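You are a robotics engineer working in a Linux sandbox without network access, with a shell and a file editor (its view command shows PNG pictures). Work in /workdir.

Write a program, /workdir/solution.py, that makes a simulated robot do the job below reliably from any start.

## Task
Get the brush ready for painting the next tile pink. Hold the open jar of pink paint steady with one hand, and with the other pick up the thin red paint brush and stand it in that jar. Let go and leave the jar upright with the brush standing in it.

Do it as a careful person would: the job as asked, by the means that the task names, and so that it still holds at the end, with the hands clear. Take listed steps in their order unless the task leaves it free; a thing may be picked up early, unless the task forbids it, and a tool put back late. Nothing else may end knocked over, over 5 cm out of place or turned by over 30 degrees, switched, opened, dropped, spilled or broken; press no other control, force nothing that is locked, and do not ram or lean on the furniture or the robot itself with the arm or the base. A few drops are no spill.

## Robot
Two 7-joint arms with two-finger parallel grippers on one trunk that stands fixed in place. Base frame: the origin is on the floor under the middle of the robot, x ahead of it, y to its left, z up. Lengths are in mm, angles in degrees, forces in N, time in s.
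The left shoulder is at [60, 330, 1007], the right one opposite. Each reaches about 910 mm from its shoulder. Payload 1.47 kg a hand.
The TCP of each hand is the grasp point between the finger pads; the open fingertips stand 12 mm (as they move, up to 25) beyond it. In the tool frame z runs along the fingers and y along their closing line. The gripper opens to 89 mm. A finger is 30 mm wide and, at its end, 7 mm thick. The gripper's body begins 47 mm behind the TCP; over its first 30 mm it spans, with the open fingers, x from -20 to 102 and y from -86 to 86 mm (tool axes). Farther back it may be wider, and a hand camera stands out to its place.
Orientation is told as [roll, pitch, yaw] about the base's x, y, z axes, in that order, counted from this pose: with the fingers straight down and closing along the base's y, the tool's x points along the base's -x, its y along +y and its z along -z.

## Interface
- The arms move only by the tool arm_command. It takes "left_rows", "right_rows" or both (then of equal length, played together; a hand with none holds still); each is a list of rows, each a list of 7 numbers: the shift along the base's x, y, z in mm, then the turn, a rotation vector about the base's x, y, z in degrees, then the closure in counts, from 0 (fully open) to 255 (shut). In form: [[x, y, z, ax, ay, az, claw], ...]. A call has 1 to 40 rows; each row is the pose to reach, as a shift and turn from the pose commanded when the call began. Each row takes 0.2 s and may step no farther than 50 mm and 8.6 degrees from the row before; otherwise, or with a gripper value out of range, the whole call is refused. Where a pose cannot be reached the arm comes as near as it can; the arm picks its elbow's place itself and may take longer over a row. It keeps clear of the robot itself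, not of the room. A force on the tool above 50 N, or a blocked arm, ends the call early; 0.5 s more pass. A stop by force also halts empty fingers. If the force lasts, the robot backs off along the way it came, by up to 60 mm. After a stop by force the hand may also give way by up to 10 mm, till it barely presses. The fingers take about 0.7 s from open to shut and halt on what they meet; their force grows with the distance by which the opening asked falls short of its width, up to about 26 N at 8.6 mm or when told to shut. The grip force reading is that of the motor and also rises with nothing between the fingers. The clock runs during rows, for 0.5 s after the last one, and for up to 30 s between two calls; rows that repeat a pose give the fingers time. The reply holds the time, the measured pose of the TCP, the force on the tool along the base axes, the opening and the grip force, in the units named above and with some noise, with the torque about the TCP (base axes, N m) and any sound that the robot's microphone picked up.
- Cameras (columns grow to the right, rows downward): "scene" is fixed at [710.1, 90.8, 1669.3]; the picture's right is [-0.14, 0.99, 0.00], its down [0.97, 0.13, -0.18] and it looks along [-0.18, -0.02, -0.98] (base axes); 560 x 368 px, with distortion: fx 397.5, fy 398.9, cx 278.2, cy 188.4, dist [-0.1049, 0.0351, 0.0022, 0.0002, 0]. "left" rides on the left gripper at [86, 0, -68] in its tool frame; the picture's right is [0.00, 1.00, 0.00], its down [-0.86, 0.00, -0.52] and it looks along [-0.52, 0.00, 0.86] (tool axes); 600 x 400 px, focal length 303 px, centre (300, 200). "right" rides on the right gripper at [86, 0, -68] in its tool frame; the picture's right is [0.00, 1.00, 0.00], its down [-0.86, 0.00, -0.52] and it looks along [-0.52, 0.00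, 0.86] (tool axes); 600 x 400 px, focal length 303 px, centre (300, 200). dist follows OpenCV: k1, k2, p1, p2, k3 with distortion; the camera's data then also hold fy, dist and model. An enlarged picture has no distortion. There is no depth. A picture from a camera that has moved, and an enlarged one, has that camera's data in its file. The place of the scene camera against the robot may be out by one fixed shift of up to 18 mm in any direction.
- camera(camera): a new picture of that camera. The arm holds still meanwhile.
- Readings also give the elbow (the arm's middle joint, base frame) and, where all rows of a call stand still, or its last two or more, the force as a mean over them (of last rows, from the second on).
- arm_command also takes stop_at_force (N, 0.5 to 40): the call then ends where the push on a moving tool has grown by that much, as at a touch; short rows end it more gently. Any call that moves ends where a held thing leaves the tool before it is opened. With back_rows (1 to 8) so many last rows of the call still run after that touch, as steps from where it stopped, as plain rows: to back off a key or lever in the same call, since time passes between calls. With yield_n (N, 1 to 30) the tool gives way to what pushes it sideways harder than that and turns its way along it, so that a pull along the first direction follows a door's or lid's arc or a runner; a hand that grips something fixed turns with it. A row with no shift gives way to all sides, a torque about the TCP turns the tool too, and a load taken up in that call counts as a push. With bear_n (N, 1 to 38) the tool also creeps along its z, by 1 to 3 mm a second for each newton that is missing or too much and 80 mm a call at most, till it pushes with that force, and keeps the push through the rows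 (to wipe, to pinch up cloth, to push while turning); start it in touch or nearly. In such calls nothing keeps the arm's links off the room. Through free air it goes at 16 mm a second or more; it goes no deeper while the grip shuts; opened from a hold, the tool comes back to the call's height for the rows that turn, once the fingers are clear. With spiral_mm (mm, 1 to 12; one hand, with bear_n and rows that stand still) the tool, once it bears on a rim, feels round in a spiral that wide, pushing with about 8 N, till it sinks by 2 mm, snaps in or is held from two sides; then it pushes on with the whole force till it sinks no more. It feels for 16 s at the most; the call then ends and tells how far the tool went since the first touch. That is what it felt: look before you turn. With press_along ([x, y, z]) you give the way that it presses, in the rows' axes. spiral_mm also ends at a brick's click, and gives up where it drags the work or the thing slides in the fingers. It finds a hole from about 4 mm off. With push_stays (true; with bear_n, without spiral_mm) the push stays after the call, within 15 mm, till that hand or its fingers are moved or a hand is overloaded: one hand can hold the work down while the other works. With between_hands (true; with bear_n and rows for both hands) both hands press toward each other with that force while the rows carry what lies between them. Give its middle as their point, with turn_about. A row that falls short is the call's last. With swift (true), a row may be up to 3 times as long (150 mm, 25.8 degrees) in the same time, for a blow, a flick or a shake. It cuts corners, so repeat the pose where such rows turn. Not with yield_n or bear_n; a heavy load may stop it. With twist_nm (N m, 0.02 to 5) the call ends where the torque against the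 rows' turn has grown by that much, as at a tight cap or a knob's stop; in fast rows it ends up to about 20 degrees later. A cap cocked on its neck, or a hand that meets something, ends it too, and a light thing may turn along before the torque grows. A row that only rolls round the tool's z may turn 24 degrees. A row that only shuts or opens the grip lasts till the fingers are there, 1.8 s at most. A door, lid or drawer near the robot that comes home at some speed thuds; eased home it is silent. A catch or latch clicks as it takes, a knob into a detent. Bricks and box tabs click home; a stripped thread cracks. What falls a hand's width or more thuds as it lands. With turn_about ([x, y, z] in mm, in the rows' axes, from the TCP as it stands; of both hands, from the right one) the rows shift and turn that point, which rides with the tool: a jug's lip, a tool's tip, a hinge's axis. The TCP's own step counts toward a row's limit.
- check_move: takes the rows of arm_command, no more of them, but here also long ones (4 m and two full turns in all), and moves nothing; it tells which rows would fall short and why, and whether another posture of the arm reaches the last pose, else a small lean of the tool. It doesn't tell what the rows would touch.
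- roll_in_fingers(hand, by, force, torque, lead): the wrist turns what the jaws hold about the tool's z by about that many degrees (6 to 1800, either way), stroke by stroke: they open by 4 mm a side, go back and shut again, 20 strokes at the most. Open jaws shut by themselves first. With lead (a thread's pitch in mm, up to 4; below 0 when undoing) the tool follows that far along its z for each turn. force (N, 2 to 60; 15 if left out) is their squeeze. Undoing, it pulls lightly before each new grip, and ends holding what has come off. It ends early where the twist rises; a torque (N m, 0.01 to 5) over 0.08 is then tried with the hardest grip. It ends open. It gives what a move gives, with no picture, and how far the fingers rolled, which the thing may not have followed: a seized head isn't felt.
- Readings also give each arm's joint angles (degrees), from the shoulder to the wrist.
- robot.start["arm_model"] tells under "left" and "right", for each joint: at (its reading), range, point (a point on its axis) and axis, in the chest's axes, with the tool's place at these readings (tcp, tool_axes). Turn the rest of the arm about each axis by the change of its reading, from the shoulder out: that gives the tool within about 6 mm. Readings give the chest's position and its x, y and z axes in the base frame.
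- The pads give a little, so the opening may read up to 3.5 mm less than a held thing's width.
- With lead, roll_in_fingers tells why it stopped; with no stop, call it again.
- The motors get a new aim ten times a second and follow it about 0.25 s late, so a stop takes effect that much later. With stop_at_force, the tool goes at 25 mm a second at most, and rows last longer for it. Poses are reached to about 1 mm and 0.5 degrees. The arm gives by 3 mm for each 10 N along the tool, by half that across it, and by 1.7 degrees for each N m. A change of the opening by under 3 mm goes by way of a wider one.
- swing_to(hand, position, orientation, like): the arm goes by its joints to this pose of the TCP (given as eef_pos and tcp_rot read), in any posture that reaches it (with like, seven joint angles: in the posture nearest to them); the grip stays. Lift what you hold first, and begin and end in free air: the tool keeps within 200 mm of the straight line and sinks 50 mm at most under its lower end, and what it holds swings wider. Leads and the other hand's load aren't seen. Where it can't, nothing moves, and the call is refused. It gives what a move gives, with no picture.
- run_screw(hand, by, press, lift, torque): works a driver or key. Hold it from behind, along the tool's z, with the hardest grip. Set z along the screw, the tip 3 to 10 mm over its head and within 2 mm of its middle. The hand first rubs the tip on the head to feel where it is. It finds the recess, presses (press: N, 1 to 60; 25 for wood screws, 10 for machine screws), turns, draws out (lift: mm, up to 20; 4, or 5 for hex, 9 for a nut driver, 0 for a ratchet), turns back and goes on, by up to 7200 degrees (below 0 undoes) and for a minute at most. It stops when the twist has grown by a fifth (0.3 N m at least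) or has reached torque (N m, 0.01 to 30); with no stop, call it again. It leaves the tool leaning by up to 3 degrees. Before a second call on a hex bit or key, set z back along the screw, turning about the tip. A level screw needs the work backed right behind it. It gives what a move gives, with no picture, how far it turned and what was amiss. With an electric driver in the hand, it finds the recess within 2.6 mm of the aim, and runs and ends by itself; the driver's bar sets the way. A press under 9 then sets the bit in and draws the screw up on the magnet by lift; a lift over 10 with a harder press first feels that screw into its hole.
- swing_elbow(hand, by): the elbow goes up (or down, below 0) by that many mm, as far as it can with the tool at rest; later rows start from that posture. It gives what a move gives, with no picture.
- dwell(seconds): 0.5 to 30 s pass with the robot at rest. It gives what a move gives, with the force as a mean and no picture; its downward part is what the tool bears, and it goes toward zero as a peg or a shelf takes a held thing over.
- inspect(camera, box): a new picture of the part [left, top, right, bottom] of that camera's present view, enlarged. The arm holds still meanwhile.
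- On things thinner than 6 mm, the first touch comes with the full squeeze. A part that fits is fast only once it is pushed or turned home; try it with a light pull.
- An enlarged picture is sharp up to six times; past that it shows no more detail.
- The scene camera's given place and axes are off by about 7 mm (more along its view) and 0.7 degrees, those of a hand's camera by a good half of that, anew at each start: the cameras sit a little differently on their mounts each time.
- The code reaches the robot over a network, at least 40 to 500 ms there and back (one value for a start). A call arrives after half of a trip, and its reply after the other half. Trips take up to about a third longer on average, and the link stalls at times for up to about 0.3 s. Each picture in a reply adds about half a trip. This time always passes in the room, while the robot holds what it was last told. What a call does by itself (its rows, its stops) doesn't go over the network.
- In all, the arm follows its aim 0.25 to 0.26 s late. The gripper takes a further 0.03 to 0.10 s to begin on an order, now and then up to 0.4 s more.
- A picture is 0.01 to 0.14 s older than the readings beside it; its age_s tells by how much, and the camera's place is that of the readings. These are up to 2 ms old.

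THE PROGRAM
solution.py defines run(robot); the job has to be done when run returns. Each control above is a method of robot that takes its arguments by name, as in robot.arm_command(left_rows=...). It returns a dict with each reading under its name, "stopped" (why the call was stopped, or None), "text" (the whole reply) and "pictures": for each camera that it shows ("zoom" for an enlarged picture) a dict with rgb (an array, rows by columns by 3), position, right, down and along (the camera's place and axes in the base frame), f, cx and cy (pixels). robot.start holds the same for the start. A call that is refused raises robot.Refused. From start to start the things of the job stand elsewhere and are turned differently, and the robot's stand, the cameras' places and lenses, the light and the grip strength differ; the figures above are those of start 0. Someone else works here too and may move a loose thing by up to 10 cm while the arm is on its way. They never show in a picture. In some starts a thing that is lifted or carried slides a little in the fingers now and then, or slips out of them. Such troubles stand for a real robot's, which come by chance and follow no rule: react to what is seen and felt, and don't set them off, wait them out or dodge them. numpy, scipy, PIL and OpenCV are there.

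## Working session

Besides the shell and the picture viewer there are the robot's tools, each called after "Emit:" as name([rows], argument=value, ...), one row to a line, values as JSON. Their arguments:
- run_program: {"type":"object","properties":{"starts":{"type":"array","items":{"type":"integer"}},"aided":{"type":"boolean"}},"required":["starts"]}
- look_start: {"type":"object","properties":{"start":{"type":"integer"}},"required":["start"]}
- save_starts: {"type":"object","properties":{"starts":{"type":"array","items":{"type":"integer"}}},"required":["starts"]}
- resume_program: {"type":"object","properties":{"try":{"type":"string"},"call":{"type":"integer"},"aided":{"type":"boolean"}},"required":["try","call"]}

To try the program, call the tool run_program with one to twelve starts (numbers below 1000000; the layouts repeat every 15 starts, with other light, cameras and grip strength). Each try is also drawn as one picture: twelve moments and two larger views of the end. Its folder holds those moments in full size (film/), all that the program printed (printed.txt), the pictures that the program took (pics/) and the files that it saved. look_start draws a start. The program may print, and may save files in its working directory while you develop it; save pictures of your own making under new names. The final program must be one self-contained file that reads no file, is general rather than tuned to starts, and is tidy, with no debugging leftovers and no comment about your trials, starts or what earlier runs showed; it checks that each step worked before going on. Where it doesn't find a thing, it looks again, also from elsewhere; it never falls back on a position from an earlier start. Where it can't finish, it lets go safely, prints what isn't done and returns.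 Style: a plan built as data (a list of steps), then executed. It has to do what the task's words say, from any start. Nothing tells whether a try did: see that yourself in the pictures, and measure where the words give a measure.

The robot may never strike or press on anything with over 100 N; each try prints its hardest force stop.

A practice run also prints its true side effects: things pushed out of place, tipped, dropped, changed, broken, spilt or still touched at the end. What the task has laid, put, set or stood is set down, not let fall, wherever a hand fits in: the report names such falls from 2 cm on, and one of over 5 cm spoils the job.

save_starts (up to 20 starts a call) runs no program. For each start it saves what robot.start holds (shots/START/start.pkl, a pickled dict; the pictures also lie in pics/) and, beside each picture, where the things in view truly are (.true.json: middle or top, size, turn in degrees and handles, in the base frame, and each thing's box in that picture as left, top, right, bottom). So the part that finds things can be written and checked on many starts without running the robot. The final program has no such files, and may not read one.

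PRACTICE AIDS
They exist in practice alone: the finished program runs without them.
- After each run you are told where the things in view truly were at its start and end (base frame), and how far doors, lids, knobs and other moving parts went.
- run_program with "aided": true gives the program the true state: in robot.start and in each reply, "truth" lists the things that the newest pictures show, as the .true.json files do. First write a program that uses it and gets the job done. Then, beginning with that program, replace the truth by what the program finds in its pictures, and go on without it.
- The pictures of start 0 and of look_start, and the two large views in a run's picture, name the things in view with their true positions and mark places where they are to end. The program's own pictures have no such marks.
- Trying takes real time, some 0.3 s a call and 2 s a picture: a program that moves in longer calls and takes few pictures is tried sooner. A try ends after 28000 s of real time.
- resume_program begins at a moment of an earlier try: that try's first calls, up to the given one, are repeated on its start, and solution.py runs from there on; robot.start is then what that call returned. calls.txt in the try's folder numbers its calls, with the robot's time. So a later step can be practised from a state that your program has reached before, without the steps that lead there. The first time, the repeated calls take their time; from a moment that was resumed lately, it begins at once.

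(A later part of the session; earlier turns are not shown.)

```bash
cd /workdir && ls && cat src/1_head.py && cat src/2_vision.py
```

```text
dev
pics
runs
shots
solution.py
src
start0
v
"""Hold the jar of pink paint steady and stand the thin red brush in it, bristles down.

Lengths are in mm and angles in degrees, in the robot's base frame unless said otherwise.
"""

import itertools
from typing import Callable, NamedTuple

import cv2
import numpy as np
from scipy import ndimage
from scipy.optimize import least_squares
from scipy.spatial.transform import Rotation

UP = np.array([0.0, 0.0, 1.0])

# The gripper, in its tool frame.
TOOL_AT_REST = np.diag([-1.0, 1.0, -1.0])
CAMERA_SEAT = np.array([86.0, 0.0, -68.0])
CAMERA_LOOK = np.array([-0.517, 0.0, 0.856])
FULLY_OPEN = 89.0
FINGER_REACH = 25.0
FINGER_HALF_WIDTH = 15.0

# The jar. Its pink neck is given as rings: depth under the mouth and radius.
JAR_HEIGHT = 69.0
JAR_DEPTH = 66.0
JAR_WIDTH = 47.5
JAR_NECK = ((0.0, 22.7), (10.0, 23.4), (30.0, 24.4))
JAR_GRIP_DEPTH = 18.0
JAR_GRIP_TILT = 80.0
JAR_SQUEEZE = 6.0

# The brush, measured from where its red handle meets the ferrule.
HANDLE_LENGTH = 158.5
HEAD_LENGTH = 44.5
HANDLE_RADIUS = 3.2
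BRUSH_GRIP_PLACE = 102.0
BRUSH_GRIP_TILT = 45.0
BRUSH_OPENING = 12.5

# The brush in the jar: its lean, and how far its tip stands beyond the jar's axis.
LEAN = 24.0
TIP_OFFSET = 15.5
RIM_CLEARANCE = 22.0

MOST_SETBACKS = 10


class Setback(Exception):
    """A step did not work; the plan takes the job up again at an earlier step."""


class Slipped(Setback):
    """The brush has left the fingers."""


# ---------------------------------------------------------------- geometry

def unit(vector):
    return vector / np.linalg.norm(vector, axis=-1, keepdims=True)


def level(vector):
    return vector * (1 - UP)


def distance(a, b):
    return float(np.linalg.norm(a - b))


def turn(rotation_vector):
    return Rotation.from_rotvec(rotation_vector, degrees=True).as_matrix()


def turn_between(start_axes, end_axes):
    return Rotation.from_matrix(end_axes @ start_axes.T).as_rotvec(degrees=True)


def frame(z, x_hint):
    """Axes with the given z and with x as near to the hint as can be."""
    x = unit(x_hint - z * (x_hint @ z))
    return np.column_stack([x, np.cross(z, x), z])


def pointing(way, tilt):
    """Tool axes with the fingers tilted from downward toward a way, the camera on that side."""
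    down = unit(way * way[2] - UP)
    sin, cos = np.sin(np.radians(tilt)), np.cos(np.radians(tilt))
    return frame(down * cos + way * sin, way * cos - down * sin)


class Brush(NamedTuple):
    """Where the handle meets the ferrule, and the direction toward the bristles."""
    ferrule: np.ndarray
    axis: np.ndarray

    def at(self, along):
        return self.ferrule + along * self.axis

    @property
    def tip(self):
        return self.at(HEAD_LENGTH)

    @property
    def middle(self):
        return self.at((HEAD_LENGTH - HANDLE_LENGTH) / 2)

    def other_end_first(self):
        return Brush(self.at(-HANDLE_LENGTH), -self.axis)


class Pose(NamedTuple):
    """The place of a TCP and its tool axes, as columns."""
    position: np.ndarray
    axes: np.ndarray

    def shifted(self, by):
        return Pose(self.position + by, self.axes)

    def backed(self, by):
        return self.shifted(-by * self.axes[:, 2])

    def toward(self, other, share):
        return Pose(self.position + share * (other.position - self.position),
                    turn(share * turn_between(self.axes, other.axes)) @ self.axes)

    def to_tool(self, brush):
        return Brush((brush.ferrule - self.position) @ self.axes, brush.axis @ self.axes)

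    def to_base(self, brush):
        return Brush(self.position + self.axes @ brush.ferrule, self.axes @ brush.axis)


def placing(tool_point, place, axes):
    """The pose with these axes that brings a point of the tool frame to a place."""
    return Pose(place - axes @ tool_point, axes)


def viewpoint(target, axes, away):
    return placing(CAMERA_SEAT + away * CAMERA_LOOK, target, axes)


# ---------------------------------------------------------------- cameras

class View:
    """An undistorted picture with its camera; mount corrects the camera's shift and turn."""

    def __init__(self, picture, mount=(0.0,) * 6):
        axes = np.column_stack([picture[key] for key in ("right", "down", "along")])
        self.position = picture["position"] + axes @ mount[:3]
        self.axes = axes @ turn(mount[3:])
        self.focal = np.array([picture["f"], picture.get("fy", picture["f"])])
        self.centre = np.array([picture["cx"], picture["cy"]]) - 0.5
        self.rgb = np.ascontiguousarray(picture["rgb"], dtype=np.uint8)
        self.size = np.array(self.rgb.shape[1::-1])
        if np.any(picture.get("dist")):
            lens = np.eye(3)
            lens[:2, :2], lens[:2, 2] = np.diag(self.focal), self.centre
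            self.rgb = cv2.undistort(self.rgb, lens, np.asarray(picture["dist"], float))

    def pixels(self, points):
        local = (points - self.position) @ self.axes
        return self.centre + self.focal * local[..., :2] / np.maximum(local[..., 2:], 1.0)

    def rays(self, pixels):
        flat = (pixels - self.centre) / self.focal
        return unit(np.concatenate([flat, np.ones_like(flat[..., :1])], -1) @ self.axes.T)

    def at_height(self, pixels, height):
        rays = self.rays(pixels)
        return self.position + rays * (height - self.position[2]) / rays[..., 2:]

    def colours(self, grid):
        """The colours seen at a grid of points; black outside the picture."""
        pixels = self.pixels(grid).astype(np.float32)
        return cv2.remap(self.rgb, pixels, None, cv2.INTER_LINEAR).astype(np.float32)


def matched_pixels(pictures):
    """For each pair of pictures, the pixels of the features that both show."""
    sift, found, pairs = cv2.SIFT_create(2000, contrastThreshold=0.02), [], []
    for picture in pictures:
        grey = cv2.cvtColor(View(picture).rgb, cv2.COLOR_RGB2GRAY)
        points, marks = sift.detectAndCompute(grey, None)
        found.append((np.array([point.pt for point in points]), marks))
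    for i, j in itertools.combinations(range(len(pictures)), 2):
        if min(len(found[i][0]), len(found[j][0])) < 10:
            continue
        good = [best for best, second in cv2.BFMatcher().knnMatch(found[i][1], found[j][1], k=2)
                if best.distance < 0.75 * second.distance]
        here = found[i][0][[match.queryIdx for match in good]]
        there = found[j][0][[match.trainIdx for match in good]]
        off_fingers = np.linalg.norm(here - there, axis=1) > 3
        pairs.append((i, j, here[off_fingers], there[off_fingers]))
    return pairs


def fit_mount(pictures):
    """The shift and turn of a hand camera on its seat that make its rays to features meet."""
    pairs = matched_pixels(pictures)

    def misses(mount):
        views, out = [View(picture, mount) for picture in pictures], [np.zeros(0)]
        for i, j, here, there in pairs:
            a, b = views[i].rays(here), views[j].rays(there)
            base = views[j].position - views[i].position
            scale = np.linalg.norm(np.hstack([np.cross(a, base), np.cross(b, base)]), axis=1)
            out.append(views[i].focal[0] * (np.cross(a, b) @ base) / (scale + 1e-6))
        return np.concatenate(out)

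    mount, usual = np.zeros(6), np.array([3, 3, 3, 0.3, 0.3, 0.3])
    for limit in (12.0, 3.0, 1.0):
        kept = np.abs(misses(mount)) < limit
        mount = least_squares(lambda x: np.r_[misses(x)[kept], 0.3 * x / usual], mount,
                              loss="soft_l1", f_scale=0.3, x_scale=usual).x
    return mount


def table_spots(pictures, mount, height):
    """The places of those features in the pictures that lie about at the table's height."""
    views, spots = [View(picture, mount) for picture in pictures], [np.zeros((0, 3))]
    for i, j, here, there in matched_pixels(pictures):
        a, b = views[i].at_height(here, height), views[j].at_height(there, height)
        spots.append(a[np.linalg.norm(a - b, axis=1) < 10])
    return np.vstack(spots)


# ---------------------------------------------------------------- seeing the jar

def pink_outlines(view):
    """Outlines of the largest patches of the paint's pink."""
    smooth = cv2.GaussianBlur(view.rgb.astype(np.float32) / 255, (0, 0), 0.7)
    hue, saturation, value = cv2.split(cv2.cvtColor(smooth, cv2.COLOR_RGB2HSV))
    chroma = saturation * value
    labels, _ = ndimage.label((hue > 303) & (hue < 349) & (saturation > 0.27) & (chroma > 0.07))
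    areas = np.bincount(labels.ravel())[1:]
    for index in np.argsort(-areas)[:4]:
        patch = labels == index + 1
        patch &= chroma > 0.52 * np.median(chroma[patch])
        patch = ndimage.binary_opening(ndimage.binary_fill_holes(patch)).astype(np.uint8)
        if patch.sum() > 80:
            outlines = cv2.findContours(patch, cv2.RETR_EXTERNAL, cv2.CHAIN_APPROX_NONE)[0]
            yield max(outlines, key=cv2.contourArea)[:, 0].astype(float)


def neck_misses(mouth, view, outline):
    """How far, in mm, each outline pixel lies outside the neck of an upright jar."""
    angles = np.linspace(0, 2 * np.pi, 72, endpoint=False)
    ring = np.column_stack([np.cos(angles), np.sin(angles), 0 * angles])
    neck = np.vstack([mouth + radius * ring - depth * UP for depth, radius in JAR_NECK])
    extent = (view.pixels(neck) @ ring[:, :2].T).max(axis=0)
    outside = (outline @ ring[:, :2].T - extent).max(axis=1) + 0.5
    return outside * ((mouth - view.position) @ view.axes[:, 2]) / view.focal[0]


def fit_jar(sightings, guess):
    return least_squares(lambda x: np.concatenate([neck_misses(x, *seen) for seen in sightings]),
                         guess, loss="cauchy", f_scale=0.7).x


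def jars_in(view):
    """The middle of the mouth and the outline of each pink patch that has the jar's shape."""
    for outline in pink_outlines(view):
        rays = view.rays(outline)
        ray = unit(rays.mean(axis=0))
        away = 0.55 * JAR_WIDTH / np.median(np.linalg.norm(rays - ray, axis=1))
        mouth = fit_jar([(view, outline)], view.position + away * ray + 15 * UP)
        close = np.abs(neck_misses(mouth, view, outline)) < 1.0 + 0.6 * away / view.focal[0]
        if close.mean() > 0.65:
            yield mouth, outline


def measure_jar(views, guess, within):
    """The jar's mouth as the last view shows it, refined by the views that agree, or None."""
    seen = [(mouth, view, outline) for view in views for mouth, outline in jars_in(view)]
    latest = [mouth for mouth, view, _ in seen
              if view is views[-1] and distance(mouth, guess) < within]
    if not latest:
        return None
    return fit_jar([(view, outline) for _, view, outline in seen
                    if np.median(np.abs(neck_misses(latest[0], view, outline))) < 3], latest[0])


# ---------------------------------------------------------------- seeing the brush

def redness(colours):
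    red, green, blue = np.moveaxis(colours, -1, 0)
    return np.clip((red - np.maximum(green, blue) - 1.3 * np.abs(green - blue)) / (red + 15), 0, 1)


def thin_red(red, cell):
    """From 0 to 1: how much each cell looks like a thin red line that runs down the columns."""
    core = ndimage.uniform_filter1d(red, max(1, round(2.25 / cell)), axis=1)
    flank = round(6.2 / cell)
    beside = np.maximum(np.roll(core, flank, axis=1), np.roll(core, -flank, axis=1))
    return np.clip((core - beside) / 0.3, 0, 1)


def spot_brush(view, centre, radius):
    """The likeliest brush lying level with a point and near it, either end first, or None."""
    cell = 1.5
    count = int(radius / cell)
    x, y = np.meshgrid(*[np.arange(-count, count + 1) * cell] * 2)
    red = redness(view.colours(centre + np.dstack([x, y, 0 * x])))
    best, brush = 0.4, None
    for angle in range(0, 180, 2):
        spin = cv2.getRotationMatrix2D((count, count), angle, 1)
        lines = thin_red(cv2.warpAffine(red, spin, red.shape), cell)
        _, score, _, place = cv2.minMaxLoc(cv2.blur(lines, (1, int(HANDLE_LENGTH / cell))))
        if score > best:
            middle = centre + np.r_[(np.array(place) - count) @ spin[:, :2] * cell, 0]
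            axis = np.r_[spin[1, :2], 0]
            best, brush = score, Brush(middle + axis * HANDLE_LENGTH / 2, axis)
    return brush


class Trace(NamedTuple):
    """The stretch of red handle that one view shows."""
    eye: np.ndarray
    rays: np.ndarray        # to its two ends, the one toward the bristles last
    length: float
    widening: float         # toward the bristles
    shows_ferrule: bool


def trace_handle(view, guess, spread):
    """The handle as a view shows it within so many mm beside a guess, or None."""
    along, cell = np.arange(-HANDLE_LENGTH - 40, 45, 0.5), 0.25
    side = unit(np.cross(guess.axis, guess.ferrule - view.position))

    def strip(offsets, half_width):
        across = np.arange(-half_width, half_width + cell / 2, cell)
        grid = guess.at(along[:, None, None]) + (offsets[:, None] + across)[..., None] * side
        return across, view.colours(grid)

    across, colours = strip(0 * along, spread + 8)
    lines = thin_red(redness(colours), cell)
    rows, columns = np.nonzero((lines > 0.5) & (np.abs(across) <= spread))
    slopes, bins = np.arange(-0.25, 0.25, 0.005), np.arange(-80, 80, 0.5)
    votes = np.array([np.histogram(across[columns] - slope * along[rows], bins)[0]
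                      for slope in slopes], float)
    votes = ndimage.gaussian_filter1d(votes, 4, axis=1)
    slope, offset = np.unravel_index(votes.argmax(), votes.shape)
    offsets = bins[offset] + 0.25 + slopes[slope] * along

    across, colours = strip(offsets, 8)
    core = np.abs(across) <= 1.5
    on_handle = thin_red(redness(colours), cell)[:, core].mean(axis=1) > 0.55
    runs, _ = ndimage.label(ndimage.binary_closing(on_handle, np.ones(41)))
    rows = np.flatnonzero(on_handle & (runs == np.bincount(runs, on_handle & (runs > 0)).argmax()))
    if len(rows) < 16:
        return None

    chroma = (colours[..., 0] - colours[..., 1:].max(axis=-1)) * (np.abs(across) < 5.5)
    filled = chroma[rows] >= 0.5 * chroma[rows].max(axis=1, keepdims=True)
    low, high = across[filled.argmax(axis=1)], across[::-1][filled[:, ::-1].argmax(axis=1)]
    middles = offsets[rows] + (low + high) / 2
    line = least_squares(lambda x: np.polyval(x, along[rows]) - middles,
                         np.polyfit(along[rows], middles, 1), loss="cauchy", f_scale=0.3).x

    profile = chroma[:, core].mean(axis=1)
    ends = rows[profile[rows] >= 0.5 * np.median(profile[rows[-30:]])][[0, -1]]
    points = guess.at(along[ends, None]) + np.polyval(line, along[ends, None]) * side
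    beyond = colours[min(ends[1] + 6, len(along) - 1):ends[1] + 20, core].reshape(-1, 3)
    beyond = np.median(beyond, axis=0)
    handle_red = np.median(colours[rows[-30:]][:, core, 0])
    pale = beyond.min() > 0.7 * beyond.max() and beyond.max() > 0.4 * handle_red
    tail, _, head = np.array_split(high - low, 3)
    return Trace(view.position, unit(points - view.position), float(np.ptp(along[ends])),
                 float(np.median(head) - np.median(tail)), bool(pale))


def traces_of(views, guess, spread):
    traces = [trace_handle(view, guess, spread) for view in views]
    return [trace for trace in traces if trace]


def fit_brush(traces, guess, doubt):
    """The brush that fits the traces best, and its worst miss.

    doubt gives, for a brush, the weighted misses against what else is known of it.
    """
    sideways = np.linalg.svd(guess.axis[None])[2][1:]

    def brush_of(x):
        return Brush(guess.ferrule + x[:3], unit(guess.axis + x[3:] @ sideways / 100))

    def misses(brush):
        out = []
        for trace in traces:
            normals = unit(np.cross(trace.rays, brush.axis))
            out.extend(normals @ (brush.ferrule - trace.eye))
            if trace.shows_ferrule:
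                out.append(0.5 * np.cross(normals[1], trace.rays[1]) @ (brush.ferrule - trace.eye))
        return np.array(out)

    best = least_squares(lambda x: np.r_[misses(brush_of(x)) / 0.3, doubt(brush_of(x)), x / 50],
                         np.zeros(5)).x
    return brush_of(best), np.abs(misses(brush_of(best))).max()


def measure_lying_brush(views, guess):
    """The lying brush from several views, with the bristle end told from the tail, or None."""
    def headness(brush):
        return sum(np.clip(trace.widening, -2, 2) + trace.shows_ferrule
                   for trace in traces_of(views, brush, 20))

    guess = max((guess, guess.other_end_first()), key=headness)
    traces = [trace for trace in traces_of(views, guess, 20) if trace.length > 50]
    if len(traces) < 2:
        return None
    brush, miss = fit_brush(traces, guess, lambda brush: [brush.axis[2] / 0.2])
    return brush if miss < 2.5 and abs(brush.middle[2] - guess.middle[2]) < 45 else None
```

```bash
cd /workdir && cat dev/base.py dev/e2.py; echo ------; cat dev/util.py dev/t1.py dev/kin.py; ls runs dev
```

```text
import pickle
import numpy as np, cv2
from scipy.spatial.transform import Rotation as Rot
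R0=np.diag([-1.,1.,-1.])
UP=np.array([0,0,1.])
def unit(v): v=np.asarray(v,float); return v/np.linalg.norm(v)
def frame(z,xhint):
    z=unit(z); x=np.asarray(xhint,float); x=unit(x-z*(x@z)); return np.column_stack([x,np.cross(z,x),z])
def hd(a): a=np.radians(a); return np.array([np.cos(a),np.sin(a),0])
def aim(az,tilt,camup):
    "fingers tilted from straight down toward azimuth az"
    t=np.radians(tilt); z=hd(az)*np.sin(t)-UP*np.cos(t); x=hd(az)*np.cos(t)+UP*np.sin(t)
    return frame(z,x if camup else -x)
def rpy(R): return Rot.from_matrix(R@R0.T).as_euler('xyz',degrees=True).tolist()
class Rig:
    def __init__(s,robot):
        s.r=robot; s.last=robot.start; s.n=0
        s.claw={h:(0 if robot.start[h+'_finger_gap']>85 else 255) for h in('left','right')}
    def pose(s,h):
        return np.array(s.last[h+'_eef_pos']),Rot.from_euler('xyz',s.last[h+'_tcp_rot'],degrees=True).as_matrix()@R0
    def rows(s,h,p,R,claw,mm,deg,n=1):
        p0,Ra=s.pose(h); d=np.asarray(p)-p0; w=Rot.from_matrix(R@Ra.T).as_rotvec(degrees=True)
        n=max(n,int(np.ceil(max(np.linalg.norm(d)/mm,np.linalg.norm(w)/deg)))); n=min(n,40)
        return [[*map(float,d*k/n),*map(float,w*k/n),claw] for k in range(1,n+1)]
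    def go(s,h,p=None,R=None,claw=None,mm=35,deg=7,n=1,**kw):
        p0,Ra=s.pose(h)
        if p is None:p=p0
        if R is None:R=Ra
        if claw is not None: s.claw[h]=claw
        s.last=s.r.arm_command(**{h+'_rows':s.rows(h,p,R,s.claw[h],mm,deg,n)},**kw)
        s.say(h,p,R); return s.last
    def say(s,h,p,R):
        p1,R1=s.pose(h); l=s.last
        print(h,'t',l['time'],'at',p1,'err',np.round(np.linalg.norm(p1-p),1),np.round(np.degrees(Rot.from_matrix(R1@R.T).magnitude()),1),'F',l[h+'_contact_force'],'gap',l[h+'_finger_gap'],l[h+'_grasp_force'],'q',l[h+'_joint angles'],'stop',l['stopped'],list(l.get('pictures',{})))
    def keep(s,rep,name):
        s.n+=1; pickle.dump(rep,open(f'k{s.n:02d}_{name}.pkl','wb')); return rep
    def cam(s,c): return s.keep(s.r.camera(camera=c),c)
    def zoom(s,c,box): return s.keep(s.r.inspect(camera=c,box=box),c+'z')
def proj(c,P):
    d=np.asarray(P,float)-c['position']; z=d@c['along']
    return np.stack([c['cx']+c['f']*(d@c['right'])/z,c['cy']+c['f']*(d@c['down'])/z],-1)
def thing(rep,name):
    t=rep['truth']; t=t['things'] if isinstance(t,dict) else t
    for x in t:
        if x['name']==name: return x
def tr(g,rep=None):
    rep=rep or g.last
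    print('   TRUE',thing(rep,'paint jar'),thing(rep,'fine paint brush'))
def run(robot):
    g=Rig(robot)
    def hold(h): g.last=robot.dwell(seconds=0.5)
    def swing(h,p,R,like):
        g.last=robot.swing_to(hand=h,position=list(map(float,p)),orientation=rpy(R),like=like); g.say(h,p,R)
    J=np.array(thing(robot.start,'paint jar')['centre']); B=np.array(thing(robot.start,'fine paint brush')['centre'])
    R=aim(-35,80,True); p=J-R[:,2]*120+UP*60
    swing('left',p+UP*80,R,[0,60,0,100,-30,-50,0]); g.cam('left')
    g.go('left',p,R); hold('left'); r=g.cam('left'); J=np.array(thing(r,'paint jar')['centre'])
    G=J+UP*14
    g.go('left',G-R[:,2]*70,R); hold('left'); r=g.cam('left'); J=np.array(thing(r,'paint jar')['centre']); G=J+UP*14
    g.go('left',G-R[:,2]*5,R,mm=15); hold('left'); g.cam('left')
    for c in (80,100,115,130,145):
        g.go('left',claw=c); 
    tr(g,g.cam('left'))
    R=aim(47,45,True)
    grip=np.array([-12.5,0,22.])
    P=B-hd(47)*45
    swing('right',P-R@grip+UP*100,R,[30,30,0,100,0,0,0]); r=g.cam('right'); tr(g,r)
    B=np.array(thing(r,'fine paint brush')['centre']); P=B-hd(47)*45+hd(137)*1
    for c in (100,180,255,210): g.go('right',claw=c)
    g.go('right',P-R@grip+UP*20,R); hold('right'); g.cam('right')
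    g.go('right',P-R@grip-UP*6,R,mm=2,stop_at_force=3); hold('right'); g.say('right',P,R); tr(g,g.cam('right'))
    g.go('right',g.pose('right')[0]+UP*1.0,R); hold('right')
    g.go('right',claw=255); tr(g,g.cam('right'))
    g.go('right',g.pose('right')[0]+UP*40,R,mm=10); hold('right'); tr(g,g.cam('right')); g.cam('left')
    rad=np.degrees(np.arctan2(J[1]+330,J[0]-60))+20
    th=np.radians(24); b=hd(rad)*np.sin(th)-UP*np.cos(th)
    tip=np.array([*J[:2],723.])+hd(rad)*15
    n=Rot.from_rotvec(b*np.radians(25)).apply(unit(UP-b*(UP@b)))
    a=np.radians(45); z=b*np.cos(a)+n*np.sin(a); R2=frame(z,b)
    p2=tip-b*147-R2@grip
    p1=g.pose('right')[0]; top=p2-b*100
    w=Rot.from_matrix(R2@R.T).as_rotvec(degrees=True); print('turn',w,w@R[:,2])
    mid=p1*0.7+top*0.3; mid[2]=top[2]
    g.go('right',p1+UP*40,R)
    print(robot.check_move(right_rows=g.rows('right',mid,R2,255,35,7))['text'])
    g.go('right',mid,R2); hold('right'); tr(g,g.cam('right')); g.cam('scene')
    print(robot.check_move(right_rows=g.rows('right',top,R2,255,35,7))['text'])
    g.go('right',top,R2,mm=20); hold('right'); tr(g,g.cam('right')); g.cam('left'); g.cam('scene')
    print(robot.check_move(right_rows=g.rows('right',p2,R2,255,10,7))['text'])
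    g.go('right',p2-b*50,R2,mm=5,stop_at_force=2); hold('right'); tr(g,g.cam('left'))
    g.go('right',p2-b*5,R2,mm=3,stop_at_force=2); hold('right'); tr(g,g.cam('left')); g.cam('right'); g.cam('scene')
    g.go('right',claw=200); hold('right'); tr(g,g.cam('left'))
    g.go('right',g.pose('right')[0]-R2[:,2]*90,R2,mm=10); hold('right'); tr(g,g.cam('right'))
    g.go('left',claw=0); p,R=g.pose('left'); g.go('left',p-R[:,2]*100,mm=15); hold('left'); tr(g,g.cam('left'))
------
import pickle,glob,time,json,sys,numpy as np
np.set_printoptions(precision=1,suppress=True,linewidth=220)
def thing(rep,name):
    for x in rep['truth']:
        if x['name']==name: return x
def load(d,k):
    r=pickle.load(open(glob.glob(f'{d}/k{k:02d}_*.pkl')[0],'rb')); return list(r['pictures'].values())[0],r
def shot(s):
    d=pickle.load(open(f'shots/{s}/start.pkl','rb'))
    d['truth']=[t for c in ('scene','left','right') for t in json.load(open(f'shots/{s}/pics/000_{c}.true.json'))['things']]
    return d
import sys; sys.path[:0]=['/tmp','dev']
from lib import *; from util import *
hdg=lambda b:round(float(np.degrees(np.arctan2(b.axis[1],b.axis[0]))),1)
for s in range(0,20):
    d=shot(s); J=np.array(thing(d,'paint jar')['centre'])+34.5*UP; B=np.array(thing(d,'fine paint brush')['centre'])-22*np.array([.682,.731,0])
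    out=[]; t=time.time()
    for c in ('scene','left','right'):
        v=View(d['pictures'][c]); b=spot_brush(v,np.array([550,0,723.]),500)
        out.append(c[0]+' J'+''.join(str(np.round(m-J).astype(int)) for m,_ in jars_in(v))+' B'+(str(np.round(b.at(-79)-B)[:2].astype(int)) if b else '-'))
    print(s,' | '.join(out),round(time.time()-t,1))
for d in sorted(glob.glob('runs/004*')):
    P=[load(d,k)[0] for k in (1,2,3,4,5)]; m=fit_mount(P); J=np.array(thing(load(d,5)[1],'paint jar')['centre'])+34.5*UP
    vs=[View(p,m) for p in P]
    e=[measure_jar(v,J,50) for v in (vs,vs[-1:],[View(load(d,6)[0],m)],[View(load(d,7)[0],m)])]
    P=[load(d,k)[0] for k in (8,9,10,11,12)]; m=fit_mount(P); B=np.array(thing(load(d,11)[1],'fine paint brush')['centre'])
    vs=[View(p,m) for p in P]; g=spot_brush(vs[2],B+[20,10,5],220); b=measure_lying_brush(vs,g)
    print(d[9:],*[None if x is None else x-J for x in e],'B',b.middle-B,hdg(b),round(b.axis[2],3),[(int(t.length),t.widening,int(t.shows_ferrule)) for t in traces_of(vs[:3],b,20)])
import sys; sys.path.insert(0,'dev')
from base import *
from scipy.optimize import least_squares
st=pickle.load(open('shots/0/start.pkl','rb'))
def fk(h,q):
    m=st['arm_model'][h]; R=np.eye(3); t=np.zeros(3); pts=[]
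    for a,p,ax,qq in zip(m['at'],m['point'],m['axis'],q):
        p=np.array(p); pts.append(R@p+t)
        Q=cv2.Rodrigues(unit(ax)*np.radians(qq-a))[0]
        t=t+R@(p-Q@p); R=R@Q
    c=np.array([0,0,1007.])
    return R@np.array(m['tcp'])+t+c,R@np.array(m['tool_axes']).T,np.array(pts)+c
def ik(h,p,R,q0,w=0.02):
    lo,hi=np.array(st['arm_model'][h]['range']).T
    def f(q):
        a,b,_=fk(h,q); return np.r_[a-p,300*cv2.Rodrigues(b@R.T)[0].ravel(),w*(q-q0)*np.array([0,0,1,0,0,0,0])]
    s=least_squares(f,q0,bounds=(lo+3,hi-3),max_nfev=60); return s.x,np.linalg.norm(s.fun[:6])
if __name__=='__main__':
    np.set_printoptions(precision=0,suppress=True,linewidth=200)
    for J in [(731,9),(783,194),(841,157),(833,173),(900,230)]:
        print('JAR',J)
        for az in (-60,-45,-30,-15):
            for tilt in (70,85):
                q,e=ik('left',np.array([*J,770.]),aim(az,tilt,True),np.array([0,50,0,100,-30,-50,0.]))
                print('  L',az,tilt,q,round(e),fk('left',q)[2][4])
        rad=np.degrees(np.arctan2(J[1]+330,J[0]-60))
        for alpha in (45,55,65):
          for dl in (0,25):
            for roll in (-30,30):
                th=np.radians(25); b=hd(rad+dl)*np.sin(th)-UP*np.cos(th)
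                tip=np.array([*J,723.])+hd(rad+dl)*15; p=tip-b*150
                n=Rot.from_rotvec(b*np.radians(roll)).apply(unit(UP-b*(UP@b)))
                a=np.radians(alpha); z=b*np.cos(a)+n*np.sin(a); R=frame(z,b)
                p=p-R@np.array([-12,0,21.])
                best=min((ik('right',p,R,np.array([30,60,0,60,0,-20,s*150.])) for s in(1,-1)),key=lambda r:r[1])
                print('  R',alpha,dl,roll,best[0],round(best[1]),'wrist',fk('right',best[0])[2][4],'cam',p+R@[102,0,-60])
dev:
base.py
e1.py
e2.py
e3.py
head.py
kin.py
mont.py
mounts.pkl
t1.py
util.py
vis.py
vis2.py

runs:
002_start12
003_start1
004_start0
004_start10
004_start11
004_start12
004_start13
004_start2
004_start3
004_start4
004_start5
004_start6
004_start7
004_start8
```

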